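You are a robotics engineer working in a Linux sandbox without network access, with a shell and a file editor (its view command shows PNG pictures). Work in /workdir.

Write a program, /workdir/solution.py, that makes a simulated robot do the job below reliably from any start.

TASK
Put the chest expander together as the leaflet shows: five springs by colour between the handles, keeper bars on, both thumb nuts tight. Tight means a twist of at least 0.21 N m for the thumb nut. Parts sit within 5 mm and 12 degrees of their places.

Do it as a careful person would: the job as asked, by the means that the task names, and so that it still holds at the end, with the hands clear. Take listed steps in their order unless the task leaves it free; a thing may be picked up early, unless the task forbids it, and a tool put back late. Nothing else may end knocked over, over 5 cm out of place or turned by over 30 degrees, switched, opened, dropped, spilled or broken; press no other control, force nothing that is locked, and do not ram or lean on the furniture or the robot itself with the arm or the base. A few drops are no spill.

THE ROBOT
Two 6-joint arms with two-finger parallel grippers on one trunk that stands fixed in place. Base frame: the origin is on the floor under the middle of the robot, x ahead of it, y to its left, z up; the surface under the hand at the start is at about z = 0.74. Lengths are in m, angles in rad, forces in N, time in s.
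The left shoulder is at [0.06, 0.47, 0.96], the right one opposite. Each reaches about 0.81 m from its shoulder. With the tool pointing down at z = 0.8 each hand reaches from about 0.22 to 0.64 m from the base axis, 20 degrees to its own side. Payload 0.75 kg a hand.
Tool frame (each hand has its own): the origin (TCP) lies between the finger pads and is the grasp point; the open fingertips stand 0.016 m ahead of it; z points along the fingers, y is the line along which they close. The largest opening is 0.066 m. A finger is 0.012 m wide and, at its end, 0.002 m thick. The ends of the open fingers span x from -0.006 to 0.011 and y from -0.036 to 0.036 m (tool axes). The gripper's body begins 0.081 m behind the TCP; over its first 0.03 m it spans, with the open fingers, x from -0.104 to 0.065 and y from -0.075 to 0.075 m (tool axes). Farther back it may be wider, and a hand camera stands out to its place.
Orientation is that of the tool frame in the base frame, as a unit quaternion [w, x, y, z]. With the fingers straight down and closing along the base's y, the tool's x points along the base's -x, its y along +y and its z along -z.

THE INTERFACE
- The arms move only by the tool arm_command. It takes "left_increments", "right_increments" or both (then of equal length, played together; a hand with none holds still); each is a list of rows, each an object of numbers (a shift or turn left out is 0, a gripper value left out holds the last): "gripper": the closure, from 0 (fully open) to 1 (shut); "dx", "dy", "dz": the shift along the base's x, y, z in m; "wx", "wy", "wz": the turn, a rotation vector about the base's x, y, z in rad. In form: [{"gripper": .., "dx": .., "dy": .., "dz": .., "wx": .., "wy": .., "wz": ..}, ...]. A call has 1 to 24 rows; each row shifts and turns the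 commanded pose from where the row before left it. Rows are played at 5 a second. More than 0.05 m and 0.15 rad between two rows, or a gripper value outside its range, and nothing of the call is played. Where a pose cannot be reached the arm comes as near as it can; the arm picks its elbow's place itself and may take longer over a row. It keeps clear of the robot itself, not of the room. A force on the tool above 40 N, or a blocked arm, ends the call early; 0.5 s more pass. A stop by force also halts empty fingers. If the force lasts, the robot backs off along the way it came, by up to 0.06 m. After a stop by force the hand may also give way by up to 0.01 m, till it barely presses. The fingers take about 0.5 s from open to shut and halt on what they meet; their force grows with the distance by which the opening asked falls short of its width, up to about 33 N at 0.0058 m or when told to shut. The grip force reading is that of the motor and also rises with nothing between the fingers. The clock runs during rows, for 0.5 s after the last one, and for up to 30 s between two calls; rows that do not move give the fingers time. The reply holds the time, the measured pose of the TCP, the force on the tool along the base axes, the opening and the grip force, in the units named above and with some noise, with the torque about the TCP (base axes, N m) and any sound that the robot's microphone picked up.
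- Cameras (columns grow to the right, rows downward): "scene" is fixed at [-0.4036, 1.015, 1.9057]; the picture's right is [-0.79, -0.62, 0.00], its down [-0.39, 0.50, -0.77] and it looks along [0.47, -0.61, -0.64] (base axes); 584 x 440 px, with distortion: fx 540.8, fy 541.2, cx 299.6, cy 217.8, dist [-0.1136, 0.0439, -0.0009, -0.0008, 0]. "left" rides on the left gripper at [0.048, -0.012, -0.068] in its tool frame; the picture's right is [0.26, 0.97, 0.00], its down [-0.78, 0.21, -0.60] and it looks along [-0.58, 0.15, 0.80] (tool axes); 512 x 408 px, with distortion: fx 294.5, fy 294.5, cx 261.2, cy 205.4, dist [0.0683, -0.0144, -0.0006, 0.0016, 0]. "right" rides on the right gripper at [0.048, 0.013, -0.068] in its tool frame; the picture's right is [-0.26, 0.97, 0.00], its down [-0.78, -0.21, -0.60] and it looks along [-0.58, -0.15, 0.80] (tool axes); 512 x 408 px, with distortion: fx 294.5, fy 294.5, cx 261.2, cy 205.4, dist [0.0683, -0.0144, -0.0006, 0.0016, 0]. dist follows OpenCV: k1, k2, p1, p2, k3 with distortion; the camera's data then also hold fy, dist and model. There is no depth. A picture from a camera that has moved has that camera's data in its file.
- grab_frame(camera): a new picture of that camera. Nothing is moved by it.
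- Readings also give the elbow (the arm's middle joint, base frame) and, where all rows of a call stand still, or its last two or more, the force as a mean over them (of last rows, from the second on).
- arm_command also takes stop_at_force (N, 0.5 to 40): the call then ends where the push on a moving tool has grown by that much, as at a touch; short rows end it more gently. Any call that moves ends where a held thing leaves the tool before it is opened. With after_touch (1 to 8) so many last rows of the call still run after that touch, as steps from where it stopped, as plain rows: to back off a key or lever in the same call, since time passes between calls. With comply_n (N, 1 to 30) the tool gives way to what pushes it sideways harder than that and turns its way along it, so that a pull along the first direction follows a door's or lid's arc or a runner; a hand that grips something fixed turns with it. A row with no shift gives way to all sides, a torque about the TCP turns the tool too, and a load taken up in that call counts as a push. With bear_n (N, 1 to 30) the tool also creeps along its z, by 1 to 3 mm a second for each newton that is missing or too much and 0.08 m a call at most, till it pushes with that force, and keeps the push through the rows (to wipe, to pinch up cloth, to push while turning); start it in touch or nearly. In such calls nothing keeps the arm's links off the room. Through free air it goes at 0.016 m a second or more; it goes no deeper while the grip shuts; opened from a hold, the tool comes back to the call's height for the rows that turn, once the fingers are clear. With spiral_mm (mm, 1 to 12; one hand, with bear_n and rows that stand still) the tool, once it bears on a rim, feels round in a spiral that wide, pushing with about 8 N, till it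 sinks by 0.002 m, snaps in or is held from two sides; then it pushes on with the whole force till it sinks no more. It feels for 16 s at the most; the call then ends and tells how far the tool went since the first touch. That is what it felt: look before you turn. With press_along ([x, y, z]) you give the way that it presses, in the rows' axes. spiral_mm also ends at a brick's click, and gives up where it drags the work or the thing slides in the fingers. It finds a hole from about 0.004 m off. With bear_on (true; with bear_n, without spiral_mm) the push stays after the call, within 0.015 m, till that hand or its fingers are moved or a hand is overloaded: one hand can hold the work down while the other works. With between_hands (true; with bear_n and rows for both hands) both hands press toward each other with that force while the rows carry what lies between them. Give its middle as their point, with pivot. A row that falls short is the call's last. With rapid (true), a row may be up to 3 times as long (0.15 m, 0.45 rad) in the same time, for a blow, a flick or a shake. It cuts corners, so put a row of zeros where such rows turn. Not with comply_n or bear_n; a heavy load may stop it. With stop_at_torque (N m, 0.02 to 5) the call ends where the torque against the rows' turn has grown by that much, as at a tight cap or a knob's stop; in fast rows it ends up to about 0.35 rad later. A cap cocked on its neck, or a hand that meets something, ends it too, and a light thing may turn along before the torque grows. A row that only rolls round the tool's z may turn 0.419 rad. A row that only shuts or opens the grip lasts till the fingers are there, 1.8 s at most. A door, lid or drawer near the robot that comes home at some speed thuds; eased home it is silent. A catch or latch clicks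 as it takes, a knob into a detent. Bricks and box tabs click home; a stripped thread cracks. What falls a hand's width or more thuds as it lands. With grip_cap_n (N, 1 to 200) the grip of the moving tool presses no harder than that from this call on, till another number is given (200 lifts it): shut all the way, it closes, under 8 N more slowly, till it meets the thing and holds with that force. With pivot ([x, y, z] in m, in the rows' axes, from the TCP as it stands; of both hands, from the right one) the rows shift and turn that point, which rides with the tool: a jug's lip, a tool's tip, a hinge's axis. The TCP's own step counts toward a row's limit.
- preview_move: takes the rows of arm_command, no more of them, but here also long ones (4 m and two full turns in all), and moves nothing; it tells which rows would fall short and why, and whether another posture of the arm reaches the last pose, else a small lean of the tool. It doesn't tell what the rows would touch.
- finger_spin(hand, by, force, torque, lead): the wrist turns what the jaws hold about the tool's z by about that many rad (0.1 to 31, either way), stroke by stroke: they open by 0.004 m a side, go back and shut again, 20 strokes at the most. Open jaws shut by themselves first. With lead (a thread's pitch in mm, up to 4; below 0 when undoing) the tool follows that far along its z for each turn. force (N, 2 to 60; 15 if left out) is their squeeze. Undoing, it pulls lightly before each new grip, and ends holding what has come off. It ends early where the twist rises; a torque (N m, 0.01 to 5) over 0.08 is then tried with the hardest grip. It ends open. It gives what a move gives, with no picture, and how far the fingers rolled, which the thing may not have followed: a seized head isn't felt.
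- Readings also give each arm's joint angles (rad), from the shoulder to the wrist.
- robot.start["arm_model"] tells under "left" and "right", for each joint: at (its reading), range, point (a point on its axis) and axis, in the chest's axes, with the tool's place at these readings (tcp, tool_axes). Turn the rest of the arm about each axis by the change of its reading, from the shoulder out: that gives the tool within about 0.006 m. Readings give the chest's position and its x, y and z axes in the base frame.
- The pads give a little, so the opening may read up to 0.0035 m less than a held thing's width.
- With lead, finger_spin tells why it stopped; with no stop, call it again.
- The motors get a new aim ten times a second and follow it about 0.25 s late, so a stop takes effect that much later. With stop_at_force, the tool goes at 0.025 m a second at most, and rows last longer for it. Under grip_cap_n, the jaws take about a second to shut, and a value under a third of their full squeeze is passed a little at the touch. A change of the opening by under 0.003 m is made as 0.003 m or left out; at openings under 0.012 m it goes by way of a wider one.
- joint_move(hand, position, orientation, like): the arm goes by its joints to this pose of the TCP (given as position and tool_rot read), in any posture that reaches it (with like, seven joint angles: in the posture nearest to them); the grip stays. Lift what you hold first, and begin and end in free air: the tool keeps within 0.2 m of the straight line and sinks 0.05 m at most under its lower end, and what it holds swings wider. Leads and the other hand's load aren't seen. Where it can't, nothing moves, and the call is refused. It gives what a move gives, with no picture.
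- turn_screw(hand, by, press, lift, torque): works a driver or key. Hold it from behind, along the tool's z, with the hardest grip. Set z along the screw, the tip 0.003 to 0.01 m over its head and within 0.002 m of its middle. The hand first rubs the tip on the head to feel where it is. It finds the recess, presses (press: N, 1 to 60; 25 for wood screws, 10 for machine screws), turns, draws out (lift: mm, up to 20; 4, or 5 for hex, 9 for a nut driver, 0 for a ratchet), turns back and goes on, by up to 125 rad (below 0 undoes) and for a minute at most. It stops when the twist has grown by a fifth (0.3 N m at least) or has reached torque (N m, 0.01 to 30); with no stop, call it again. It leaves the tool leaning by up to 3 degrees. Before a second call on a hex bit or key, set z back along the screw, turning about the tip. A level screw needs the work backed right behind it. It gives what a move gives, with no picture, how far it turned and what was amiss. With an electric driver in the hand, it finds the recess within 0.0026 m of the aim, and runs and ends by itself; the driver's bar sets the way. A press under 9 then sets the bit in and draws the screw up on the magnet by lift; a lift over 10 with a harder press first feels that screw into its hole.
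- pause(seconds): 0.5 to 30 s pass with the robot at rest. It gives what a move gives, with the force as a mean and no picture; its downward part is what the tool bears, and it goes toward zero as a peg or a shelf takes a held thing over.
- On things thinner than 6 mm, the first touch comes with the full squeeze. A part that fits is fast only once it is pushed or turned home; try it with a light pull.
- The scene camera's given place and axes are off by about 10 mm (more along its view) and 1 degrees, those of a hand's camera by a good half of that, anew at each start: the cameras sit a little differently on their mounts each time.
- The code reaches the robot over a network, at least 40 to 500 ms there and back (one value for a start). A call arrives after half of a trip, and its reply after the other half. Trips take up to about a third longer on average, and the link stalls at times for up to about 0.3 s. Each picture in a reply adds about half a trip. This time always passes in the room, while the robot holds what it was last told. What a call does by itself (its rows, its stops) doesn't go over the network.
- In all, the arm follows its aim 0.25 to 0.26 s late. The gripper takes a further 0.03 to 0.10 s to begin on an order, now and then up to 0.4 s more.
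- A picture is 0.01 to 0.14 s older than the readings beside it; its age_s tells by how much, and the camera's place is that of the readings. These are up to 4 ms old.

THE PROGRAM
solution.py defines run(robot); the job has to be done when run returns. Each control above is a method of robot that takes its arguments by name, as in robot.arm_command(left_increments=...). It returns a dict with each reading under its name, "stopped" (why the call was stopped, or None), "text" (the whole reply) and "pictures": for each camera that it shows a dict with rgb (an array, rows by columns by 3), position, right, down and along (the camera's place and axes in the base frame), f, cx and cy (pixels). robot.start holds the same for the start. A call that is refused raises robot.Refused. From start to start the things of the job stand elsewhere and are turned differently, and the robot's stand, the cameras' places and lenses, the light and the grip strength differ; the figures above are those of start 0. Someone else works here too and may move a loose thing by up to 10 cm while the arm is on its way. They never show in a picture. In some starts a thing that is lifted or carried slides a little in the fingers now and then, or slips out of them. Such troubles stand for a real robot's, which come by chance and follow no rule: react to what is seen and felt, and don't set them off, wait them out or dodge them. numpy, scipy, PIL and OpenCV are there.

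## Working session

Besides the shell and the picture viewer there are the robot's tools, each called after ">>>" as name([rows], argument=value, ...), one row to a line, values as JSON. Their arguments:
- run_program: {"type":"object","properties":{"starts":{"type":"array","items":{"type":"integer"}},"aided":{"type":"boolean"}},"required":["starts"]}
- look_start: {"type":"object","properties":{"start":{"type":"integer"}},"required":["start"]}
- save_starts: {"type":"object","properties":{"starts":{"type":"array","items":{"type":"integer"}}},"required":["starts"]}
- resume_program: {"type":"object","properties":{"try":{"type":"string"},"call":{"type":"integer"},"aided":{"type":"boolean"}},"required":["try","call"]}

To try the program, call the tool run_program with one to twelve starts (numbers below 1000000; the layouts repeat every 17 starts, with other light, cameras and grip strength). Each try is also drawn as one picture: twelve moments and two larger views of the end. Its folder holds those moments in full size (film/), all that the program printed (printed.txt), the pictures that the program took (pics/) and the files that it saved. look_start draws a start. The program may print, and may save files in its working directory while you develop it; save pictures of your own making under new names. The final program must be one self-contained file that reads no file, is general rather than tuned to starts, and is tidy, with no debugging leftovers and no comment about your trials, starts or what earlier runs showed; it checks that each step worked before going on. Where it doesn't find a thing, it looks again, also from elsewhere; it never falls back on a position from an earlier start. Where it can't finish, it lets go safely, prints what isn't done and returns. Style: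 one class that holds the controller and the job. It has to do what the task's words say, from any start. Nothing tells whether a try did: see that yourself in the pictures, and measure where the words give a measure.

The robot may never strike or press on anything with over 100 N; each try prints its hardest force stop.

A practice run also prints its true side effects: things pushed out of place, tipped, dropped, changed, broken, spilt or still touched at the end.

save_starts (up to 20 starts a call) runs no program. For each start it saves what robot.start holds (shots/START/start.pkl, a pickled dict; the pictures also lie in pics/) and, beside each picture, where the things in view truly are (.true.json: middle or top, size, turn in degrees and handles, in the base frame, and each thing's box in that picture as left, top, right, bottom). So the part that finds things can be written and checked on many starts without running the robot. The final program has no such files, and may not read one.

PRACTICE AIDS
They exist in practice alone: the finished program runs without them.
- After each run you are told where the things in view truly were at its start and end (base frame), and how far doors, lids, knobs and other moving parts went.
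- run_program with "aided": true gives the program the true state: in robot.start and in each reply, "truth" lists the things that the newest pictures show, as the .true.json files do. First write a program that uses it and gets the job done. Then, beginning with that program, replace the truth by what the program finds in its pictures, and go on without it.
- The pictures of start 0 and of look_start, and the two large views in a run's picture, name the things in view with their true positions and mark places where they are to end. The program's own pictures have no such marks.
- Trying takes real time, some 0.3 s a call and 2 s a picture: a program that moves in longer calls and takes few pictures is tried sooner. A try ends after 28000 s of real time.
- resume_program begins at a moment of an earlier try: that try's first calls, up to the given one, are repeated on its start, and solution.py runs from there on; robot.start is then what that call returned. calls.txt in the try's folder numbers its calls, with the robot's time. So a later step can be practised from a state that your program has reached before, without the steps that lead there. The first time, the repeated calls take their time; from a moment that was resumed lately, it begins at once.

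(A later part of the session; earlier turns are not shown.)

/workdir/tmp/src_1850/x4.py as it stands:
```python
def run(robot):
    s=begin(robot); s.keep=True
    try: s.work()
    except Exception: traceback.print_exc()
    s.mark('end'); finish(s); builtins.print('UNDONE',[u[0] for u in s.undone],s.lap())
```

```bash
cd /workdir; sed -n 330,600p src/f_job.py; cat src/z_dev.py
```

```text
        if np.linalg.norm(self.miss(arm, goal)) > 0.005:
            raise RuntimeError("the fingers do not get to it")
        self.grip(arm, 0.0, grip_cap_n=force)
        if not 0.021 < arm.width < 0.03:
            raise RuntimeError("the fingers missed it")

    def leave_nut(self, arm):
        self.jostle(arm, held=True)
        self.release(arm)

    def come_to_nut(self, arm):
        """Takes hold of the far handle with the other hand, and lowers the open fingers round a nut."""
        self.steady(self.other(arm))
        yaw = yaw_of(arm.handle.pose) + np.pi
        self.travel(arm, raised(self.nut_pose(arm, yaw), 0.02))
        self.grip(arm, 0.048)
        arm.drag = arm.drag or np.mean([self.inch(arm) for _ in range(10)])
        self.jostle(arm)
        self.see_nut(arm)
        self.move(arm, raised(self.nut_pose(arm, yaw), 0.003), pace=0.5)

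    def hands_off(self, arm):
        """Lets go of the far handle, lifts both hands and looks at the expander and the nut."""
        self.rise(self.other(arm))
        self.rise(arm)
        self.jostle(arm)
        self.rests(arm.handle, TABLE)
        self.inspect(arm.nut)
        self.check_nut(arm)
        self.report("square", arm.nut, mm(self.height(arm.nut)), mm(self.skew(arm)), mm(self.skew(self.other(arm))), mm(self.span(self.springs[2])))

    def run_down(self, arm):
        """Turns a nut stroke by stroke with a light grip until it bears on the keeper. Keeps the stud in its place."""
        self.come_to_nut(arm)
        home, low = self.level(arm.handle.pose), 0
        for _ in range(14):
            self.take_nut(arm, 2.9, 20)
            height = self.height(arm.nut)
            aside = carry(inverse(home), carry(self.tool(arm), self.NUT))[1]
            shift = -aside * home[:3, 1] * (abs(aside) > 0.004) - (0, 0, 0.003 * (height > 0.0063))
            if shift.any():
                self.nudge(arm, frame(shift) @ self.tool(arm), touch=True, pace=0.5)
            stopped = self.roll(arm, self.wound(arm) + 2.9, 0.25, stop_at_torque=0.07)
            self.report("stroke", arm.nut, mm(shift), mm(self.miss(arm, self.nut_pose(arm, 0))), self.wound(arm), arm.width, self.tq(arm))
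            self.leave_nut(arm)
            low += height < 0.0015
            if stopped or low > 2:
                break
        self.hands_off(arm)
        arm.down = self.height(arm.nut) < 0.0025
        if not arm.down:
            raise RuntimeError("it does not run down")

    def skew(self, arm):
        """How far the other handle's stud lies beside the middle line of an arm's handle."""
        return (inverse(self.level(self.place(arm.handle))) @ self.place(self.other(arm).handle))[1, 3]

    def square(self, arm):
        """Takes up the play of the eyes, which sets the handles parallel. The first nut to be tight also fixes
        the angle of the springs, so until then the holding hand steers that angle. Gives the skew it has reached."""
        other = self.other(arm)
        push = self.place(other.handle)[:3, 0] * (0.008 if other.tight else -0.008)
        for _ in range(2):
            self.nudge(other, frame(push) @ self.tool(other), touch=True, pace=0.4)
            self.report("drawn", arm.nut, six(self.place(other.handle)), mm(self.miss(arm, self.nut_pose(arm, 0))), self.reply[other.name + "_contact_force"], self.reply[arm.name + "_contact_force"])
        for _ in range(0 if other.tight else 5):
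            for hand in self.arms:
                self.doubt[hand.at_play, hand.at_play] += np.diag(self.PLAY ** 2)       # the links give under the pull
            self.look(other, other.handle)
            self.jostle(arm, held=True)
            self.see_nut(arm)
            self.report("skew", arm.nut, mm(self.skew(arm)), mm(self.skew(other)), mm(carry(inverse(self.tool(arm)), arm.nut.pose[:3, 3])))
            if id(arm.handle) not in self.view.fits or abs(self.skew(arm) - self.bent) < 0.0015:
                break
            self.roll(other, np.clip(0.8 * (self.bent - self.skew(arm)) / 0.325, -0.1, 0.1), 0.03)
        torque = self.reply[other.name + "_moment"][2]
        if not other.tight and torque > -0.1:
            self.roll(other, -(min(torque, 0.35) + 0.15) / self.STIFFNESS)       # it leans against the coming twist
            self.report("leans", arm.nut, torque, self.reply[other.name + "_moment"][2])
        return self.skew(arm)

    def inch(self, arm):
        """Turns the wrist on by a little and gives its motor's torque."""
        self.roll(arm, 0.06, still=2)
        return -chain(arm, arm.joints)[0][:3, 2] @ self.reply[arm.name + "_moment"]

    def tighten(self, arm):
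        """Turns the held nut in until the twist is ample or the fingers slip.
        Gives the greatest twist, which counts only if the nut has stayed between the pads."""
        readings, twists, pulling = [], np.zeros(1), True
        while self.wound(arm) > -2.9 and not arm.adrift and arm.width > 0.022:
            readings.append(self.inch(arm) - arm.drag)
            twists = np.convolve(readings, np.ones(3) / 3)
            if twists.max() > 1.7 * self.TWIST or (twists > 0.8 * self.TWIST).sum() >= 10:
                break
            if pulling and twists.max() > 0.6 * self.TWIST:
                self.relax(self.other(arm))
                pulling = False
        self.report("tightened", arm.nut, arm.drag, np.round(readings, 2), twists.max(), self.wound(arm), arm.width)
        greatest = twists.max() * (arm.width > 0.022)
        self.leave_nut(arm)
        return greatest

    def fasten(self, arm):
        """Backs a nut off, squares the expander and tightens the nut."""
        self.come_to_nut(arm)
        self.take_nut(arm, 1.0, 200)
        self.roll(arm, -1.5, 0.15)
        reached = self.square(arm)
        greatest = self.tighten(arm)
        for _ in range(2):
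            if greatest < 1.5 * self.TWIST:                                     # a newly centred grip holds more
                self.take_nut(arm, 1.0, 200)
                greatest = max(greatest, self.tighten(arm))
        self.hands_off(arm)
        if greatest < 1.2 * self.TWIST or self.height(arm.nut) > 0.003:
            arm.down = greatest > 0.5 * self.TWIST and self.height(arm.nut) < 0.003
            raise RuntimeError("it does not get tight")
        error = self.skew(arm) - self.SPARE
        if abs(error) > self.leeway + 0.0012 * self.other(arm).tight:
            self.bent, self.leeway = np.clip((self.bent + reached - error) / 2, -0.007, 0.005), self.leeway * 1.15
            raise RuntimeError("the expander is out of square")
        arm.tight = True
        print(f"The {arm.name} thumb nut has taken a twist of {greatest:.2f} N m.")

    def turning_place(self, arm):
        """A place on an arm's emptied board where the hand has room to tilt sideways, along the pose's x."""
        middle = self.boards[self.arms.index(arm)].pose[:3, 3]
        spot = min((middle + (x, arm.side * 0.04, BOARD) for x in np.linspace(-0.06, 0.06, 5)),
                   key=lambda spot: abs(self.distance(arm, spot[:2]) - 0.43))
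        return flat(*spot, bearing(spot - arm.points[1]) + arm.side * 1.3)

    def turn_up(self, arm):
        """Takes a tumbled nut to a turning place, or there tips it back by up to a quarter turn."""
        nut, model = arm.nut, arm.nut.model
        if self.distance(arm, self.turning_place(arm)[:2, 3]) > 0.52:
            arm = self.other(arm)
        spot = self.turning_place(arm)
        if not model.period:
            self.forget(nut, flat(*nut.pose[:3, 3], yaw_of(spot)), self.shaken(nut, 0.002, 0.001))
        if np.linalg.norm((nut.pose - spot)[:3, 3]) > 0.03 or abs(wrap(yaw_of(nut.pose) - yaw_of(spot))) > 0.35:
            self.bring(nut, lambda: spot, arm)
            return
        self.pick(nut, SimpleNamespace(arm=arm, hold=model.slanted))
        middle = frame((0, 0, model.middle * 1e-3))
        goal = nut.home @ middle @ frame(rotation=(0, -min(model.angle, 1.38), 0)) @ inverse(middle)
        self.tip(arm, goal, nut.home[2, 3], 0.004)

    # --------------------------------------------------------------------------------- the job

    def plan(self):
        """Finds all parts, chooses where to build and gives each arm the handle, keeper and nut of its end."""
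        self.survey()
        self.handles.sort(key=lambda handle: handle.pose[1, 3])
        self.relate(self.handles[0])
        self.site = self.choose_site()
        for lot in (self.keepers, self.nuts):
            lot.sort(key=lambda part: -self.distance(self.right, part.pose[:2, 3]))
        for arm, handle, keeper, nut in zip(self.arms, self.handles, self.keepers, self.nuts):
            arm.handle, arm.keeper, arm.nut = handle, keeper, nut

    def steps(self):
        """The steps that are not done, as name, part and action, in the leaflet's order."""
        first, second = self.handles
        bare = all(keeper in self.parts for keeper in self.keepers)
        loose = [k for k in (2, 1, 3, 0, 4) if bare and not self.is_seated(self.springs[k])]
        if loose and self.mismatch() > (0.0017 if len(loose) == 5 else 0.0024):
            if len(loose) == 5 and not self.is_first_laid():
                yield "the first handle", first, self.put_first
            if len(loose) < 5 and abs(self.skew(self.left)) > 0.012:
                yield "turning the first handle", first, self.turn_first
            yield "the second handle", second, partial(self.bring, second, self.facing, self.right, 0.0007, True)
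        for arm in (self.right, self.left):
            for part in (arm.keeper, arm.nut):
                if not self.is_seated(part) and (loose and self.in_the_way(part)
                                                 or not part.model.angle and not self.way_to_seat(part, arm)):
                    yield f"fetching the {arm.name} {part.name}", part, partial(self.park, part, arm)
        for k in loose:
            spring, name = self.springs[k], f"spring {k + 1} ({self.springs[k].name})"
            if k == loose[0] and not self.way_to_seat(spring, self.right):
                yield "fetching " + name, spring, partial(self.park, spring, self.right)
            yield name, spring, partial(self.put_spring, spring)
        for arm in self.arms:
            if arm.keeper.model.angle:
                yield f"laying the {arm.name} keeper bar flat", arm.keeper, partial(self.topple, arm.keeper)
            if arm.keeper in self.parts:
                yield f"the {arm.name} keeper bar", arm.keeper, partial(self.put_keeper, arm)
        for arm in self.arms:
            if arm.nut.model.angle:
                yield f"turning up the {arm.name} thumb nut", arm.nut, partial(self.turn_up, arm)
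            if not arm.down and not self.is_seated(arm.nut):
                yield f"putting on the {arm.name} thumb nut", arm.nut, partial(self.start_nut, arm)
            if not arm.down:
                yield f"running down the {arm.name} thumb nut", arm.nut, partial(self.run_down, arm)
            if not arm.tight:
                yield f"tightening the {arm.name} thumb nut", arm.nut, partial(self.fasten, arm)

    def empty_hands(self):
        """Brings both hands up, open and empty; what they hold is laid down."""
        for arm in self.arms:
            part = arm.part
            if part in self.handles and self.place(part)[2, 3] < TABLE + 0.015:
                self.let_go(arm)
                part.missing = True
            self.rise(arm)
            if arm.part and arm.width < arm.hold.width - 0.006:
                self.hand_over(part, None)
                arm.part, part.missing = None, True
            elif arm.part:
                homes = (self.slots(part) if part in self.springs else []) + ([] if part.home is None else [part.home])
                home = min((pose for home in homes for pose in self.alike(part, home)),
                           key=lambda pose: strain(arm, pose @ arm.hold.pose))
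                self.lay(arm, lambda: home)
            if arm.width < self.OPEN - 0.004:
                self.grip(arm, self.OPEN)
        for arm in self.arms:
            arm.adrift |= np.abs(arm.bias - self.SAG)[[0, 3, 4, 5]].max() > 0.013
            if arm.adrift:
                self.rest(arm)

    def slots(self, spring):
        """The free places for a spring on the rails of its board, the nearest to the right arm first."""
        others = [part for part in self.springs if part is not spring and part.pose is not None and not part.holder]
        taken = self.footprint(others, margin=0.008)
        slots = [self.boards[1].pose @ flat(0, 0.042 * k, 0.01925) for k in range(-2, 3)]
        slots.sort(key=lambda slot: self.distance(self.right, slot[:2, 3]))
        overlaps = [(self.footprint([spring], [slot]) & taken).sum() for slot in slots]
        return [slot for slot, overlap in zip(slots, overlaps) if overlap == min(overlaps)]

    def next_step(self):
        """Finds whatever has gone missing and does the first step that is not done."""
        self.empty_hands()
        if self.site is None:
            self.plan()
        suspect = self.undone[0][1] if self.failures % 3 == 2 else None
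        for arm in self.arms if suspect else ():
            self.doubt[arm.at_offsets, arm.at_offsets] += np.eye(6) * 0.005 ** 2
        for part in self.parts:
            if part.pose is None or part.missing or part is suspect:
                self.find(part, afresh=part is suspect)
        self.undone = list(self.steps())
        for name, _, action in self.undone[:1]:
            print("Next:", name)
            self.tries[name] += 1
            action()

    def work(self):
        """Does step after step as long as that gets on, then takes the empty hands aside and tells the outcome."""
        while self.undone and self.failures < 10 and max(self.tries.values(), default=0) < 16:
            self.failures = 0 if self.attempt(self.next_step) else self.failures + 1
        if not self.attempt(self.empty_hands):
            self.attempt(self.empty_hands)
        for arm in self.arms:
            self.attempt(partial(self.rest, arm))
        names = [name for name, _, _ in self.undone]
        print("Not done: " + ", ".join(names) if names else "The chest expander is put together.")

    @staticmethod
    def attempt(action):
        """Tells whether the action went through."""
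        try:
            action()
        except Exception as trouble:
            print("Trouble:", trouble)
            return False
        return True


import pickle, time, traceback, builtins
_log=open('log.txt','w') if __name__!='dev' else None
def print(*a):
    builtins.print(*a,file=_log,flush=True)
T0=time.time()
np.set_printoptions(suppress=True, linewidth=220)
def overlay(job,view,scale=1):
    im=cv2.resize(np.clip(view.image,0,255).astype(np.uint8),None,fx=scale,fy=scale,interpolation=cv2.INTER_CUBIC)
    job.stage(view)
    for p in job.parts:
        if p.pose is None: continue
        T=inverse(job.camera(view.arm))@job.place(p); ch=outline(p.model,inverse(T)[:3,3]); P=carry(T,p.model.points[ch]); P=P[job.in_sight(view,P,view.things)]
        for u in project(view,P): im[min(int((u[1]+.5)*scale),im.shape[0]-1),min(int((u[0]+.5)*scale),im.shape[1]-1)]=(0,255,0) if id(p) in view.fits else (255,0,255)
    return im
def mm(x): return (np.asarray(x)*1e3).round(1)
def six(T): t=twist(T); return np.r_[t[:3]*1e3,np.degrees(t[3:])].round(1)
OLD_GAINS={}
def undistort(arm,picture): return cv2.remap(picture["rgb"].astype(np.float32), *arm.grid, cv2.INTER_CUBIC, None, cv2.BORDER_REPLICATE)
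class Dev(Expander):
    calls=0; looks=0; moves=None; keep=True
    def __init__(s,robot):
        super().__init__(robot); s._models=[p.model for p in s.parts]+[s.barred]+s.attitudes[1:]+[s.bars[1]]
    def state(s):
        d={k:v for k,v in s.__dict__.items() if k not in('robot','view','moves','reply','_models','keep','undone','start0','limit','attitudes','bars')}
        import io
        f=io.BytesIO(); p=pickle.Pickler(f); big={id(q):('model',i) for i,q in enumerate(s._models)}; big.update({id(a.grid):('grid',i) for i,a in enumerate(s.arms)})
        p.persistent_id=lambda o: big.get(id(o)); p.dump(d); return f.getvalue()
    def restore(s,b):
        import io
        u=pickle.Unpickler(io.BytesIO(b)); u.persistent_load=lambda k: s._models[k[1]] if k[0]=='model' else s.arms[k[1]].grid
        s.__dict__.update(u.load())
        for a in s.arms:
            if not hasattr(a,'gains'): a.gains=OLD_GAINS.get(a.name)
    def call(s,control,**a):
        s.calls+=1; r=super().call(control,**a)
        if s.moves is None: s.moves=[]
        s.moves.append(dict(call=s.calls,control=control,stopped=r['stopped'],**{a.name:dict(q=a.joints,aim=a.aim,bias=a.bias,F=r[a.name+'_contact_force'],M=r[a.name+'_moment'],part=bool(a.part)) for a in s.arms}))
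        if r['stopped']: print('  STOP',s.calls,r['stopped'][:200])
        if 'sound' in r['text'].lower() or 'heard' in r['text'].lower(): print('  SOUND',s.calls,[l for l in r['text'].split('\n') if 'sound' in l.lower() or 'heard' in l.lower()])
        return r
    def drive(s,arm,target,*a,**k):
        q0=arm.joints; ok=super().drive(arm,target,*a,**k)
        if s.moves is None: s.moves=[]
        s.moves.append(dict(h=arm.name,q0=q0,q=arm.joints,aim=arm.aim,target=target,a=a,bias=arm.bias,band=arm.band,k=k,F=s.reply[arm.name+'_contact_force']))
        return ok
    def picture(s,arm):
        s.call("pause", seconds=0.5); picture=s.robot.grab_frame(camera=arm.name)["pictures"][arm.name]
        s.calls+=1; s.looks+=1
        if s.keep: pickle.dump(dict(state=s.state(),arm=arm.name,picture=picture),open(f'L{s.calls:04d}.pkl','wb'))
        return undistort(arm,picture)
    def study(s,v,wanted=()):
        ok=super().study(v,wanted)
        print(f'   L{s.calls}',v.arm.name[0],'ok' if ok else 'FAIL',' '.join(f"{'*' if p in wanted else ''}{p.name[:2]}"+(f"{v.fits[id(p)].support*100:.0f}/{getattr(v.fits[id(p)],'level','n')}/{getattr(v.fits[id(p)],'surprise',0):.0f}" if id(p) in v.fits else '--') for p in s.parts if id(p) in v.fits or p in wanted))
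        cv2.imwrite(f'L{s.calls:04d}.jpg',overlay(s,v)[...,::-1],[1,92]); return ok
    def report(s,what,part,*a): print(s.calls,what,part.name,*a)
    limit=9000
    def attempt(s,action):
        def wrapped():
            try: action()
            except RuntimeError: raise
            except Exception: print('BUG',traceback.format_exc()); raise
        return super().attempt(wrapped)
    def next_step(s):
        if time.time()-T0>s.limit: raise KeyboardInterrupt('dev limit')
        s.mark(str(s.calls)); finish(s); print('STEP',s.lap()); super().next_step()
    def plan(s):
        super().plan(); print('site',six(s.site)); cv2.imwrite('map.png',draw_map(s)[...,::-1])
    def tq(s,arm): return round(-float(chain(arm,arm.joints)[0][:3,2]@s.reply[arm.name+'_moment']),3)
    def lap(s): return f"t {s.reply['clock']:.0f} wall {time.time()-T0:.0f}"
    def mark(s,name):
        pickle.dump(dict(state=s.state(),start={k:v for k,v in s.start0.items() if k!='truth'}),open(f'M_{name}.pkl','wb')); print('MARK',name,s.calls,'t',s.reply['clock'])
def begin(robot,resume=None,cls=None):
    cls=cls or Dev
    if resume:
        old_gains(resume.rsplit('/',1)[0]); d=pickle.load(open(resume,'rb')); job=cls(SimpleNamespace(start=d['start'])); job.restore(d['state']); job.robot=robot; job.start0=d['start']
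        job.call('pause',seconds=0.5)
    else:
        job=cls(robot); job.start0=robot.start; pickle.dump(robot.start,open('start.pkl','wb'))
    return job
def finish(job): pickle.dump(job.moves,open('moves.pkl','wb'))

def draw_map(s,extra=()):
    im=np.zeros(s.table.shape+(3,),np.uint8); im[s.table]=(120,120,120); im[s.footprint(s.boards)]=(200,180,130); im[s.footprint([p for p in s.parts if p not in s.boards and not p.holder])]=(255,60,60)
    for e in extra: im[e]=(60,200,255)
    for a in s.arms: cv2.circle(im,tuple(np.rint((a.points[1][:2]-MAP_CORNER)/MAP_PITCH).astype(int)),int(0.595/MAP_PITCH),(0,255,0),1)
    return im.transpose(1,0,2)[::-1,::-1]
def old_gains(run):
    import glob
    OLD_GAINS.clear()
    for f in sorted(glob.glob(run+'/L*.pkl'))[:14]:
        d=pickle.load(open(f,'rb'))
        if d['arm'] not in OLD_GAINS: OLD_GAINS[d['arm']]=white_balance(d['picture']['rgb'].astype(np.float32))
def load(run,n,cls=None):
    old_gains(run)
    d=pickle.load(open(f'{run}/L{n:04d}.pkl','rb')); s=(cls or Dev)(SimpleNamespace(start=pickle.load(open(run+'/start.pkl','rb')))); s.restore(d['state']); s.keep=False
    arm=s.left if d['arm']=='left' else s.right
    im=undistort(arm,d['picture'])
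    if arm.gains is None: arm.gains=white_balance(im)
    return s,s.masked(arm,im)
```

```bash
cd /workdir; ls runs/043_start318 runs/043_start318/film; ls runs/043_start318/pics | wc -l; head -30 runs/043_start318/calls.txt; ls runs/043_start318/pics | head -20; cat src/x4.py; cat mont.py
```

```text
runs/043_start318:
calls.txt
film
film.png
pics
printed.txt
solution.py

runs/043_start318/film:
00_0s.png
01_72s.png
02_164s.png
03_324s.png
04_623s.png
05_853s.png
06_1295s.png
07_1774s.png
08_2296s.png
09_2680s.png
10_3131s.png
11_3595s.png
876
1 3.7 s arm_command
2 4.8 s joint_move
3 7.0 s arm_command
4 8.0 s joint_move
5 9.8 s arm_command
6 11.1 s pause
7 11.4 s grab_frame
8 14.7 s arm_command
9 16.0 s pause
10 16.3 s grab_frame
11 21.3 s arm_command
12 22.6 s pause
13 22.9 s grab_frame
14 26.5 s arm_command
15 27.8 s pause
16 28.1 s grab_frame
17 30.7 s arm_command
18 32.0 s pause
19 32.3 s grab_frame
20 37.0 s arm_command
21 38.3 s pause
22 38.6 s grab_frame
23 43.7 s arm_command
24 45.0 s pause
25 45.4 s grab_frame
26 49.9 s arm_command
27 51.2 s pause
28 51.5 s grab_frame
29 55.4 s arm_command
30 56.7 s pause
000_left.json
000_left.png
000_right.json
000_right.png
000_scene.json
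000_scene.png
008_left.json
008_left.png
012_left.json
012_left.png
016_left.json
016_left.png
020_left.json
020_left.png
024_left.json
024_left.png
028_left.json
028_left.png
032_left.json
032_left.png
def run(robot):
    s=begin(robot); s.keep=True
    try: s.work()
    except BaseException: traceback.print_exc()
    s.mark('end'); finish(s); builtins.print('UNDONE',[u[0] for u in s.undone],s.lap())
import sys
from PIL import Image
def mont(files,out,cols=3,scale=1.0,rot=False,crop=None):
    ims=[Image.open(f).convert('RGB') for f in files]
    if crop: ims=[i.crop(crop) for i in ims]
    if rot: ims=[i.rotate(180) for i in ims]
    ims=[i.resize((int(i.width*scale),int(i.height*scale)),Image.LANCZOS) for i in ims]
    w=max(i.width for i in ims);h=max(i.height for i in ims)
    rows=(len(ims)+cols-1)//cols
    M=Image.new('RGB',(w*cols,h*rows))
    for k,i in enumerate(ims): M.paste(i,((k%cols)*w,(k//cols)*h))
    M.save(out)
if __name__=='__main__':
    import argparse
    p=argparse.ArgumentParser();p.add_argument('files',nargs='+');p.add_argument('-o',default='tmp/m.png');p.add_argument('-c',type=int,default=3);p.add_argument('-s',type=float,default=1);p.add_argument('-r',action='store_true');p.add_argument('--crop',type=int,nargs=4)
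    a=p.parse_args();mont(a.files,a.o,a.c,a.s,a.r,a.crop)
```

View /workdir/runs/043_start318/film.png

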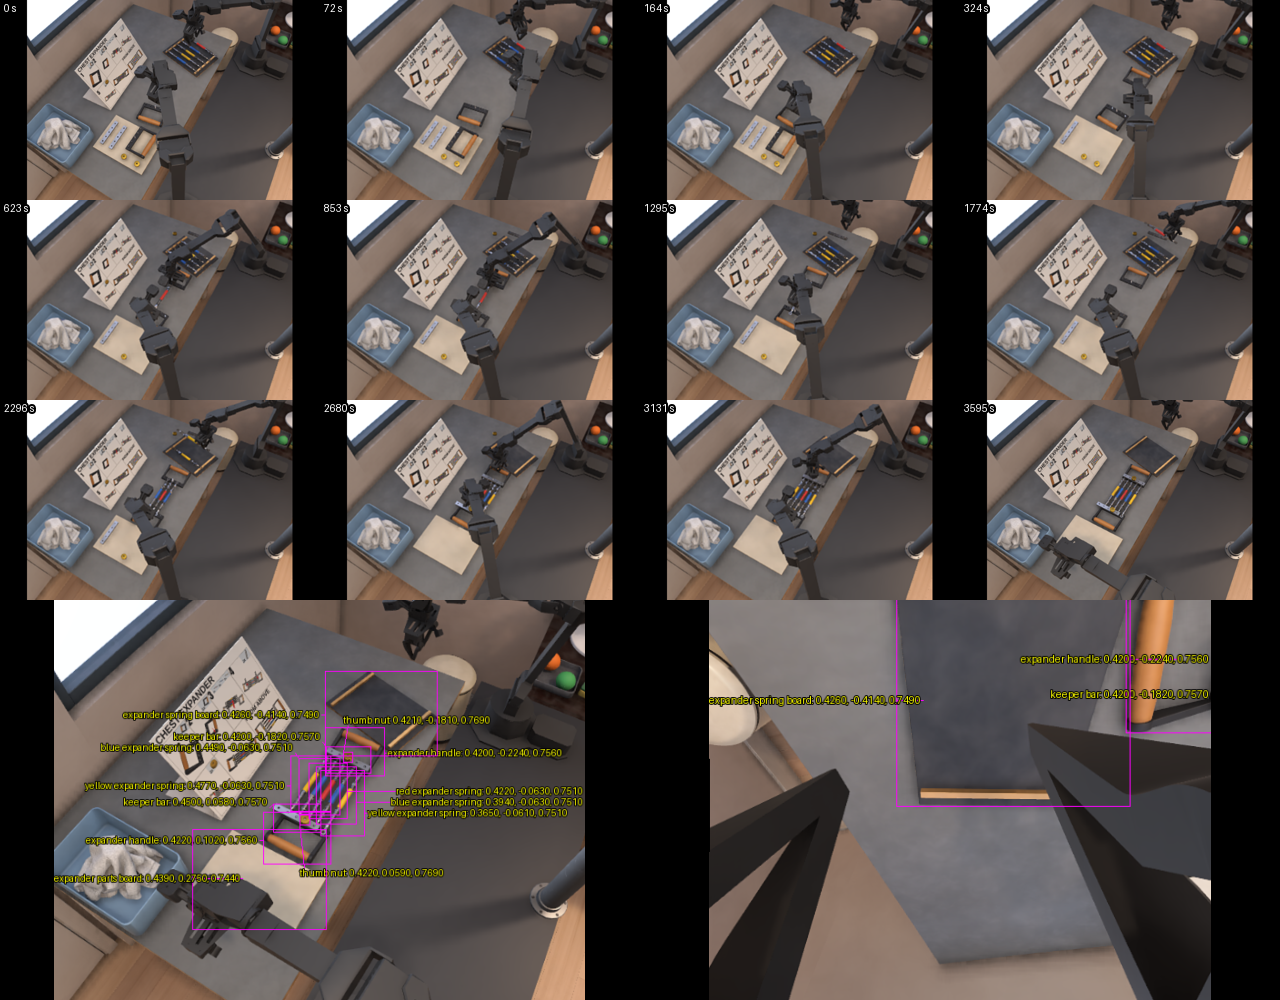

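```bash
cd /workdir; cat runs/043_start318/pics/008_left.json; echo; ls runs/043_start318/pics/*.png | head -30 | xargs -n1 basename | tr '\n' ' '; python3 mont.py $(ls runs/043_start318/pics/*_left.png | head -13 | tail -12) -c 4 -s 0.7
```

```text
{"position": [0.3128, 0.3364, 1.1152], "right": [-0.2532, 0.9675, -0.0018], "down": [0.7786, 0.2049, 0.5931], "along": [0.5742, 0.1488, -0.8051], "f": 294.5, "cx": 261.2, "cy": 205.4, "fy": 294.5, "dist": [0.0683, -0.0144, -0.0006, 0.0016, 0], "model": "radial", "age_s": 0.042}
000_left.png 000_right.png 000_scene.png 008_left.png 012_left.png 016_left.png 020_left.png 024_left.png 028_left.png 032_left.png 036_left.png 040_left.png 044_right.png 047_right.png 052_right.png 056_right.png 059_right.png 063_right.png 067_right.png 071_right.png 076_right.png 080_right.png 084_left.png 089_left.png 092_left.png 1004_right.png 1007_right.png 1010_right.png 1020_right.png 1023_right.png 
```

View /workdir/tmp/m.png

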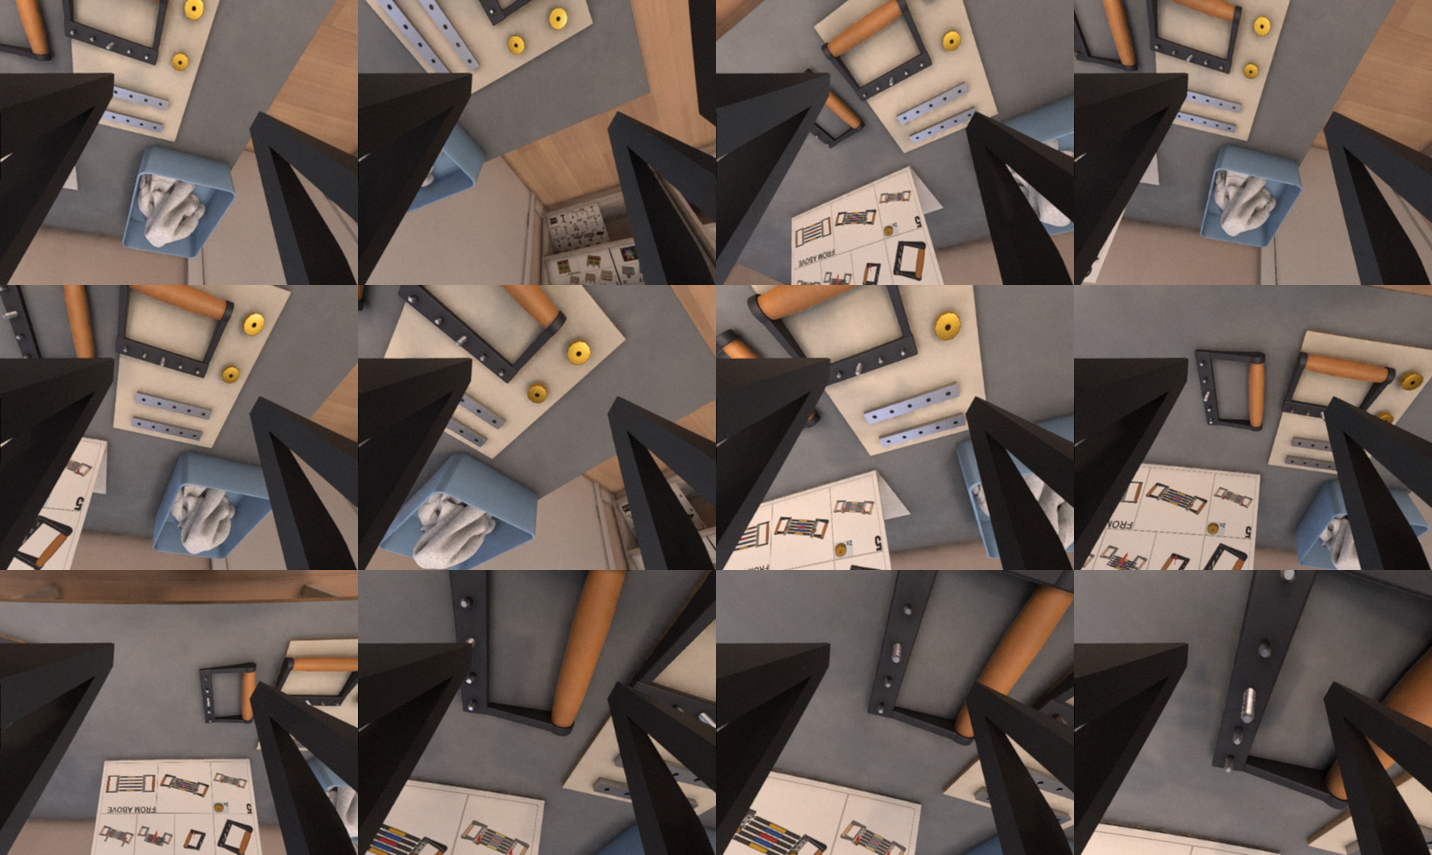

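```bash
cd /workdir; cp solution.py tmp/final_043.py; python3 build.py z_dev.py x4.py; ls runs/043_start319/pics/*.png | wc -l; tail -5 runs/043_start319/calls.txt
```

```text
232
1297 1776.0 s arm_command
1298 1776.8 s joint_move
1299 1778.3 s arm_command
1300 1781.7 s arm_command
1301 1782.5 s joint_move
```

>>> run_program(starts=[318,319])

```text
start 318: the program ran to its end; ended at 1958 s after 1244 calls; force stops 0; side effects: none; picture: runs/044_start318/film.png
truly, at the start (base frame, m): expander handle middle [0.415, 0.074, 0.756], turned -81.0 degrees; expander handle middle [0.376, 0.237, 0.764], turned -1.0 degrees; yellow expander spring middle [0.437, -0.373, 0.759], turned -15.0 degrees; blue expander spring middle [0.448, -0.333, 0.759], turned -15.0 degrees; red expander spring middle [0.394, -0.506, 0.759], turned 165.0 degrees; blue expander spring middle [0.415, -0.454, 0.759], turned -15.0 degrees; yellow expander spring middle [0.426, -0.414, 0.759], turned -15.0 degrees; keeper bar middle [0.499, 0.276, 0.752], turned 0.0 degrees; keeper bar middle [0.554, 0.276, 0.752], turned 0.0 degrees; thumb nut middle [0.338, 0.346, 0.755], turned -90.0 degrees; thumb nut middle [0.413, 0.347, 0.755], turned -90.0 degrees; expander spring board middle [0.426, -0.414, 0.749], turned -105.0 degrees; expander parts board middle [0.439, 0.275, 0.744], turned -90.0 degrees
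truly, at the end (base frame, m): expander handle middle [0.427, 0.104, 0.757], turned -90.0 degrees; expander handle middle [0.429, -0.222, 0.756], turned 90.0 degrees; yellow expander spring middle [0.483, -0.06, 0.751], turned 90.0 degrees; blue expander spring middle [0.455, -0.06, 0.751], turned 90.0 degrees; red expander spring middle [0.428, -0.06, 0.751], turned -90.0 degrees; blue expander spring middle [0.4, -0.06, 0.751], turned 90.0 degrees; yellow expander spring middle [0.372, -0.06, 0.751], turned 90.0 degrees; keeper bar middle [0.428, -0.179, 0.757], turned -90.0 degrees; keeper bar middle [0.427, 0.061, 0.757], turned 90.0 degrees; thumb nut middle [0.429, -0.179, 0.769], turned 161.0 degrees; thumb nut middle [0.427, 0.061, 0.769], turned -155.0 degrees; expander spring board middle [0.426, -0.414, 0.749], turned -105.0 degrees; expander parts board middle [0.439, 0.275, 0.744], turned -90.0 degrees
UNDONE [] t 1958 wall 3336

start 319: the program ran to its end; ended at 2452 s after 1880 calls; force stops 1, the hardest at 40 N; side effects: none; picture: runs/044_start319/film.png
truly, at the start (base frame, m): expander handle middle [0.555, 0.175, 0.756], turned -97.0 degrees; expander handle middle [0.52, 0.345, 0.764], turned 90.0 degrees; yellow expander spring middle [0.597, -0.282, 0.759], turned 1.0 degrees; blue expander spring middle [0.597, -0.24, 0.759], turned 1.0 degrees; red expander spring middle [0.6, -0.408, 0.759], turned 1.0 degrees; blue expander spring middle [0.599, -0.366, 0.759], turned 1.0 degrees; yellow expander spring middle [0.598, -0.324, 0.759], turned 1.0 degrees; keeper bar middle [0.64, 0.38, 0.752], turned 0.0 degrees; keeper bar middle [0.695, 0.38, 0.752], turned 0.0 degrees; thumb nut middle [0.48, 0.452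, 0.755], turned -90.0 degrees; thumb nut middle [0.546, 0.462, 0.755], turned 145.0 degrees; expander parts board middle [0.58, 0.38, 0.744], turned -90.0 degrees; expander spring board middle [0.598, -0.324, 0.749], turned -89.0 degrees
truly, at the end (base frame, m): expander handle middle [0.589, -0.23, 0.766], turned -88.0 degrees; expander handle middle [0.607, -0.555, 0.756], turned 93.0 degrees; yellow expander spring middle [0.654, -0.391, 0.756], turned 94.0 degrees; blue expander spring middle [0.626, -0.392, 0.757], turned 94.0 degrees; red expander spring middle [0.598, -0.394, 0.757], turned 94.0 degrees; blue expander spring middle [0.57, -0.395, 0.757], turned 94.0 degrees; yellow expander spring middle [0.542, -0.396, 0.757], turned 94.0 degrees; keeper bar middle [0.605, -0.512, 0.759], turned -87.0 degrees; keeper bar middle [0.59, -0.273, 0.766], turned 93.0 degrees; thumb nut middle [0.604, -0.512, 0.772], turned 157.0 degrees; thumb nut middle [0.59, -0.273, 0.778], turned -24.0 degrees; expander parts board middle [0.58, 0.38, 0.744], turned -90.0 degrees; expander spring board middle [0.614, -0.346, 0.749], turned -80.0 degrees
UNDONE ['fetching the right thumb nut', 'fetching the left thumb nut', 'putting on the right thumb nut', 'running down the right thumb nut', 'tightening the right thumb nut'] t 2452 wall 3457
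```

```bash
cd /workdir; grep -n "Trouble\|BUG\|DROP\|FOUND\|twist of\|Next" runs/044_start318/log.txt | head -70; head -60 runs/044_start318/log.txt
```

```text
19:Next: the first handle
31:Next: the second handle
43:Next: the second handle
48:Trouble: stopped in row 4 (right hand): the held thing left the tool; the commanded pose is now the measured one
54:Next: the second handle
66:Next: fetching the right keeper bar
78:Next: fetching the right keeper bar
89:Next: fetching the right thumb nut
101:Next: fetching the right thumb nut
112:Next: spring 3 (red spring)
142:Next: spring 2 (blue spring)
170:Next: spring 4 (blue spring)
198:Next: spring 1 (yellow spring)
226:Next: spring 5 (yellow spring)
254:Next: the left keeper bar
292:Next: the right keeper bar
319:Next: putting on the left thumb nut
344:Next: running down the left thumb nut
376:Next: tightening the left thumb nut
392:The left thumb nut has taken a twist of 0.39 N m.
395:Next: putting on the right thumb nut
443:Next: running down the right thumb nut
475:Next: tightening the right thumb nut
488:The right thumb nut has taken a twist of 0.40 N m.
MARK 0 0 t 0.0
STEP t 0 wall 1
13 fingers left 3 1.0
   L16 l ok *pa94/n/0
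   L19 l ok *pa85/0/1 *ha86/n/0 *ha-- *ke98/n/0 *ke97/n/0 *th99/n/0 *th--
   L22 l ok *pa100/0/1 *ha84/0/1 *ha-- *ke98/0/1 *ke100/0/0 *th97/0/1 *th96/n/0
   L25 l ok *pa100/0/1 *ha95/0/0 *ha-- *ke98/0/1 *ke95/0/1 *th94/0/1 *th--
   L28 l ok *pa99/0/1 *ha92/0/1 *ha92/n/0 *ke91/0/1 *ke92/0/0 *th-- *th96/0/3
   L31 l ok *pa97/0/0 *ha91/0/1 *ha92/0/1 *ke100/0/0 *ke92/0/0 *th-- *th--
40 fingers right 3 0.99
   L43 r ok *da75/n/0
   L46 r ok *da77/0/3 *re84/n/0 *bl80/n/0 *bl-- *ye84/n/0 *ye83/n/0
   L49 r ok *da75/0/1 *re89/0/2 *bl85/0/1 *bl-- *ye76/0/0 *ye88/0/1
   L52 r ok *da85/0/1 *re94/0/1 *bl90/0/1 *bl-- *ye89/0/1 *ye87/0/1
   L55 r ok *da89/0/2 *ha-- *ha-- *re81/0/1 *bl64/0/2 *bl82/n/0 *ye85/0/1 *ye87/0/1
   L59 r ok *da90/0/1 *ha-- *ha-- *re-- *bl67/0/3 *bl85/0/1 *ye69/0/1 *ye68/0/0
   L62 r ok *da85/0/1 *ha92/0/2
site [428. -60. 740.   0.   0.  90.]
Next: the first handle
   L66 l ok ha83/0/1 *ha90/0/1
   L69 l ok *ha89/0/1
77 gripped handle 23.3 [-0.7 -0.9 -1.  -0.  -0.1  0.1]
   L83 l ok *ha89/0/2
83 held handle 23.3 [ 2.4 -0.1  0.2  0.1  0.6 -0.1]
87 laid handle [-0.1  0.4  3.4  0.4  0.2 -0.1] [-9.7, 10.6, 3.9]
   L93 l ok ha89/0/1 *ha90/0/2
93 lies handle [-1.5  1.9  0.  -0.1 -0.1 -0.3]
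   L97 r ok *da89/0/1 *ha93/0/1
MARK 97 97 t 167.4
STEP t 167 wall 114
Next: the second handle
97 stopover handle left [352.   0. 740.   0.   0.  90.] 0 0
   L100 l ok *ha93/0/2 ha83/0/1 ke100/0/1 ke98/0/2
   L103 l ok *ha94/0/2 ha84/0/1 ke100/0/1
111 gripped handle 23.3 [-0.1 -0.5  0.4 -0.1 -0.  -0. ]
   L119 l ok *ha90/0/1 ha86/0/1
119 held handle 23.3 [ 0.1 -0.1 -1.1  0.1  0.3 -0.1]
121 laid handle [ 0.9 -0.1  1.6  0.  -0.1  0. ] [-4.6, 8.1, 1.7]
   L127 l ok *ha91/0/2 ha86/0/1
127 lies handle [ 2.1 -1.2 -0.   0.  -0.   0. ]
MARK 127 127 t 216.7
STEP t 217 wall 150
Next: the second handle
   L133 r ok *ha83/0/2 ha97/0/2
   L136 r ok *ha91/0/2 ha84/0/1
141 gripped handle 23.3 [ 0.6 -0.3  0.5  0.2  0.2 -0.2]
  STOP 143 stopped in row 4 (right hand): the held thing left the tool; the commanded pose is now the measured one
Trouble: stopped in row 4 (right hand): the held thing left the tool; the commanded pose is now the measured one
MARK 143 143 t 249.1
STEP t 249 wall 170
   L151 l FAIL pa100/0/1 *ha--
   L153 l ok pa100/0/1 *ha87/n/0
   L156 l ok *ha87/n/0 ha87/0/1
Next: the second handle
   L162 r ok *ha91/0/2 ha93/0/1
   L165 r ok *ha89/0/1 ha93/0/2
172 gripped handle 23.3 [ 0.  -0.3  0.3  0.2  0.1  0. ]
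   L178 r ok *ha91/0/3
178 held handle 23.3 [-1.1 -0.2  1.3 -0.8  4.   0. ]
   L181 l FAIL pa99/0/1 *ha-- *ha--
```

```bash
cd /workdir; grep -n "Trouble\|BUG\|DROP\|FOUND\|twist of\|Next" runs/044_start319/log.txt | head -90
```

```text
19:Next: the first handle
31:Next: the second handle
43:Next: the second handle
55:Next: fetching the right keeper bar
61:Trouble: stopped in row 4 (left hand): the held thing left the tool; the commanded pose is now the measured one
67:Next: fetching the right keeper bar
79:Next: fetching the right keeper bar
84:Trouble: stopped in row 4 (right hand): the held thing left the tool; the commanded pose is now the measured one
90:Next: fetching the right keeper bar
102:Next: fetching the right thumb nut
114:Next: fetching the right thumb nut
125:Next: fetching the left keeper bar
134:Next: spring 3 (red spring)
164:Next: spring 2 (blue spring)
192:Next: spring 4 (blue spring)
219:Next: spring 1 (yellow spring)
247:Next: spring 5 (yellow spring)
276:Next: the left keeper bar
310:Next: the right keeper bar
339:Next: putting on the left thumb nut
377:Next: running down the left thumb nut
409:Next: tightening the left thumb nut
426:Trouble: the expander is out of square
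429:Next: tightening the left thumb nut
460:The left thumb nut has taken a twist of 0.39 N m.
463:Next: putting on the right thumb nut
504:Next: running down the right thumb nut
519:Trouble: it is not on its stud
522:Next: putting on the right thumb nut
535:Trouble: a handle cannot be made out
548:Next: putting on the right thumb nut
561:Trouble: a handle cannot be made out
570:Next: putting on the right thumb nut
575:Trouble: stopped in row 8 (right hand): the held thing left the tool; the commanded pose is now the measured one
605:Next: fetching the left thumb nut
606:Trouble: a thumb nut is out of reach
628:Next: fetching the right thumb nut
652:Next: fetching the right thumb nut
654:Trouble: it is not where it was
658:Next: fetching the right thumb nut
660:Trouble: it is not where it was
665:Next: fetching the right thumb nut
676:Next: fetching the right thumb nut
687:Next: fetching the right thumb nut
689:Trouble: it has been moved
692:Next: fetching the right thumb nut
703:Next: fetching the right thumb nut
714:Next: fetching the right thumb nut
725:Next: fetching the right thumb nut
736:Next: fetching the right thumb nut
747:Next: fetching the right thumb nut
758:Next: fetching the right thumb nut
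769:Next: fetching the right thumb nut
```

```bash
cd /workdir; sed -n 460,580p runs/044_start319/log.txt | cut -c1-230
```

```text
The left thumb nut has taken a twist of 0.39 N m.
MARK 1112 1112 t 1470.7
STEP t 1471 wall 2038
Next: putting on the right thumb nut
   L1115 r ok *th90/0/1
   L1118 r ok *th85/1/2
1123 gripped thumb nut 27.1 [ 0.4  0.1  0.9 -0.4 -0.3  0. ]
   L1129 r ok *ha91/0/2 *th94/0/2
1129 held thumb nut 27.1 [ 0.8  0.  -0.7 -0.1  1.3 -0. ]
1129 high thumb nut [-4.2 -0.1 75.5] [ 0.8  0.  -0.7 -0.1  1.3 -0. ]
   L1132 r ok *ha88/0/2 *th95/0/1
1132 held thumb nut 27.1 [ 0.8  0.  -0.7 -0.3  1.2 -0. ]
1132 over thumb nut [-1.9  1.  30.8] [ 0.8  0.  -0.7 -0.3  1.2 -0. ]
   L1137 r ok *ha86/0/1 *th96/0/0
1137 held thumb nut 27.1 [ 0.8  0.  -0.7 -0.4  1.2 -0. ]
1137 hover thumb nut [-0.4  0.1 14.6] [ 0.8  0.  -0.7 -0.4  1.2 -0. ]
1138 lowered thumb nut [ 0.   0.4 12.4] [-10.0, -8.5, 6.8]
1142 lowered thumb nut [ 0.4  0.7 12.6] [-11.8, -10.5, 8.0]
1144 lowered thumb nut [ 1.5  0.1 12.8] [9.2, 7.4, 3.4]
1146 lowered thumb nut [ 0.4  1.  12.8] [-8.5, -8.1, 6.5]
1151 lowered thumb nut [ 0.7  0.4 12.5] [-6.5, -5.4, 7.2]
1156 lowered thumb nut [ 0.1 -0.7 12.5] [-10.3, -8.8, 7.3]
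1158 lowered thumb nut [ 2.8  0.8 12.5] [-7.8, -7.6, 6.0]
1160 lowered thumb nut [ 1.1  0.6 11.6] [2.8, 2.0, 3.3]
   L1166 r ok *ha89/0/1 *th93/0/1
1166 held thumb nut 27.1 [ 0.4 -0.  -0.8 -0.5  1.9 -0. ]
1166 down thumb nut [-0.6  1.1 15.2] [ 0.4 -0.  -0.8 -0.5  1.9 -0. ]
   L1169 r ok *ha89/0/2 *th95/0/0
1169 held thumb nut 27.1 [ 0.5 -0.  -0.8 -0.6  2.  -0. ]
1169 over thumb nut [ 0.9  2.2 26.3] [ 0.5 -0.  -0.8 -0.6  2.  -0. ]
   L1176 r ok *ha85/0/1 *th95/0/0
1176 held thumb nut 27.1 [ 0.4 -0.  -0.8 -0.6  2.  -0. ]
1176 hover thumb nut [-0.3  0.8 14.9] [ 0.4 -0.  -0.8 -0.6  2.  -0. ]
1179 lowered thumb nut [ 0.9  1.2 12.7] [-2.0, -1.4, 5.7]
1182 lowered thumb nut [ 0.3  0.6 12.3] [-3.4, -2.4, 8.0]
1187 lowered thumb nut [-0.3  0.5 10.1] [-0.4, 0.0, 2.1]
1188 lowered thumb nut [-0.7 -0.3  7.9] [-7.5, -6.0, 3.4]
   L1190 r ok *ha84/0/2 *th92/0/1
1190 held thumb nut 27.1 [ 0.8 -0.  -0.9 -0.6  1.  -0. ]
1190 down thumb nut [-1.3 -0.1  8. ] [ 0.8 -0.  -0.9 -0.6  1.  -0. ]
   L1195 r ok *ha76/0/3 *th91/0/2
1195 started thumb nut [   1.    -0.9    6.4    1.9   -2.3 -149. ]
MARK 1195 1195 t 1555.7
STEP t 1556 wall 2160
Next: running down the right thumb nut
   L1200 l ok *ha93/0/2 th85/0/1
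   L1203 l ok *ha96/0/2 th94/0/1
1208 gripped handle 24.8 [-0.1 -0.4  0.4 -0.2  0.6 -0. ]
   L1225 r ok *ha91/0/2 *th77/0/1
   L1229 r ok *ha74/0/4 *th84/0/3
1232 take thumb nut 6.0 [ 1.5  0.5 21.8] [458.4 -99.6 739.7   0.3   0.   90.8] t 1610 wall 2334
1234 stroke thumb nut [-0. -0.  0.] [[ 0.6 -2.6 -0.1]] -2.89 0.0252 0.184
   L1239 r ok *ha83/0/1 *th86/0/3
1241 take thumb nut 5.1 [ 2.8 -1.1 20.1] [ 457.5 -100.9  740.2   -0.    -0.2   89.2] t 1629 wall 2411
1243 stroke thumb nut [ 0.  0. -0.] [[-0.1 -2.5 -1.1]] -2.889 0.027 0.148
   L1248 r ok *ha79/0/0 *th76/0/2
1250 take thumb nut 3.7 [ 2.7 -0.1 20.7] [ 455.7 -101.3  740.2    0.1   -0.2   89. ] t 1649 wall 2488
1252 stroke thumb nut [ 0.  0. -0.] [[-0.7 -3.4 -1.6]] -2.887 0.0264 0.138
   L1257 r ok *ha79/0/3 *th75/1/4
Trouble: it is not on its stud
MARK 1257 1257 t 1666.7
STEP t 1667 wall 2561
Next: putting on the right thumb nut
   L1267 r ok ha95/1/3 *th80/0/4
   L1270 r ok ha87/0/2 *th80/0/2
1275 gripped thumb nut 26.8 [-0.7  0.2 -0.4 -0.1 -0.4  0.2]
   L1279 r ok *ha-- *th90/0/2
1279 held thumb nut 26.7 [ 2.3  0.3  1.   0.2  1.1 -0.2]
1279 high thumb nut [-4.3 -1.1 69.2] [ 2.3  0.3  1.   0.2  1.1 -0.2]
   L1282 r ok *ha-- *th90/0/0
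1282 held thumb nut 26.4 [ 2.3  0.4  0.9  0.2  1.1 -0.2]
1282 over thumb nut [ 2.5 -2.4 31.7] [ 2.3  0.4  0.9  0.2  1.1 -0.2]
   L1288 r ok *ha-- *th91/0/0
1288 held thumb nut 26.2 [ 2.3  0.4  0.9  0.2  1.1 -0.2]
1288 hover thumb nut [ 0.8  1.9 16. ] [ 2.3  0.4  0.9  0.2  1.1 -0.2]
Trouble: a handle cannot be made out
MARK 1288 1288 t 1706.4
STEP t 1706 wall 2625
   L1293 r ok *th86/0/1
1293 held thumb nut 25.3 [ 2.3  0.4  1.1  0.2  1.1 -0.2]
1297 laid thumb nut [-1.1  7.4 13.   0.3 -1.2  0.4] [-3.6, 2.8, 16.1]
   L1303 r ok *th80/3/5
1303 lies thumb nut [-0.3  3.7 19.6  9.6 -1.4  0.5]
   L1306 r FAIL *ha--
   L1308 r ok *ha87/n/0
   L1311 r ok *ha82/n/0
   L1314 r ok *th87/n/0
   L1317 r ok *th90/n/0
Next: putting on the right thumb nut
   L1320 r ok *th88/0/1
   L1323 r ok *th86/0/2
1331 gripped thumb nut 26.8 [-0.5 -0.1 -1.6  0.   0.2 -0.1]
   L1337 r ok *ha-- *th91/0/3
1337 held thumb nut 25.8 [1.1 0.5 1.7 0.7 2.9 0.1]
1337 high thumb nut [-2.7 -3.  69.4] [1.1 0.5 1.7 0.7 2.9 0.1]
   L1340 r ok *ha-- *th89/0/1
1340 held thumb nut 25.6 [1.2 0.6 1.7 1.  2.9 0.1]
1340 over thumb nut [ 0.1  0.4 31. ] [1.2 0.6 1.7 1.  2.9 0.1]
   L1344 r ok *ha-- *th94/0/1
1344 held thumb nut 25.6 [1.1 0.6 1.7 1.2 3.1 0.1]
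1344 hover thumb nut [ 0.6  0.1 13.9] [1.1 0.6 1.7 1.2 3.1 0.1]
Trouble: a handle cannot be made out
MARK 1344 1344 t 1785.4
STEP t 1785 wall 2759
   L1349 r ok *th92/0/0
1349 held thumb nut 25.3 [1.1 0.6 1.7 1.2 3.  0.1]
1353 laid thumb nut [ 5.1  6.3  6.3 -1.1  0.9 -0.1] [15.6, -1.5, 4.3]
   L1359 r ok *th85/2/5
1359 lies thumb nut [ 5.7  2.2 10.6  3.4 -4.4 -0.1]
   L1362 r ok *ha91/3/4
Next: putting on the right thumb nut
   L1365 r ok *th87/0/2
   L1368 r ok *th81/1/4
1376 gripped thumb nut 26.8 [-0.4  0.3  0.6 -0.2  0.4  0. ]
  STOP 1379 stopped in row 8 (right hand): the held thing left the tool; the commanded pose is now the measured one
Trouble: stopped in row 8 (right hand): the held thing left the tool; the commanded pose is now the measured one
MARK 1379 1379 t 1826.9
STEP t 1827 wall 2824
   L1387 r FAIL *da--
   L1389 r FAIL *da--
   L1392 r FAIL *da--
```

```bash
cd /workdir; R=runs/044_start319; python3 mont.py $R/L1225.jpg $R/L1229.jpg $R/L1239.jpg $R/L1248.jpg $R/L1257.jpg $R/L1267.jpg -c 3 -s 1.0
```

```text
(no output)
```

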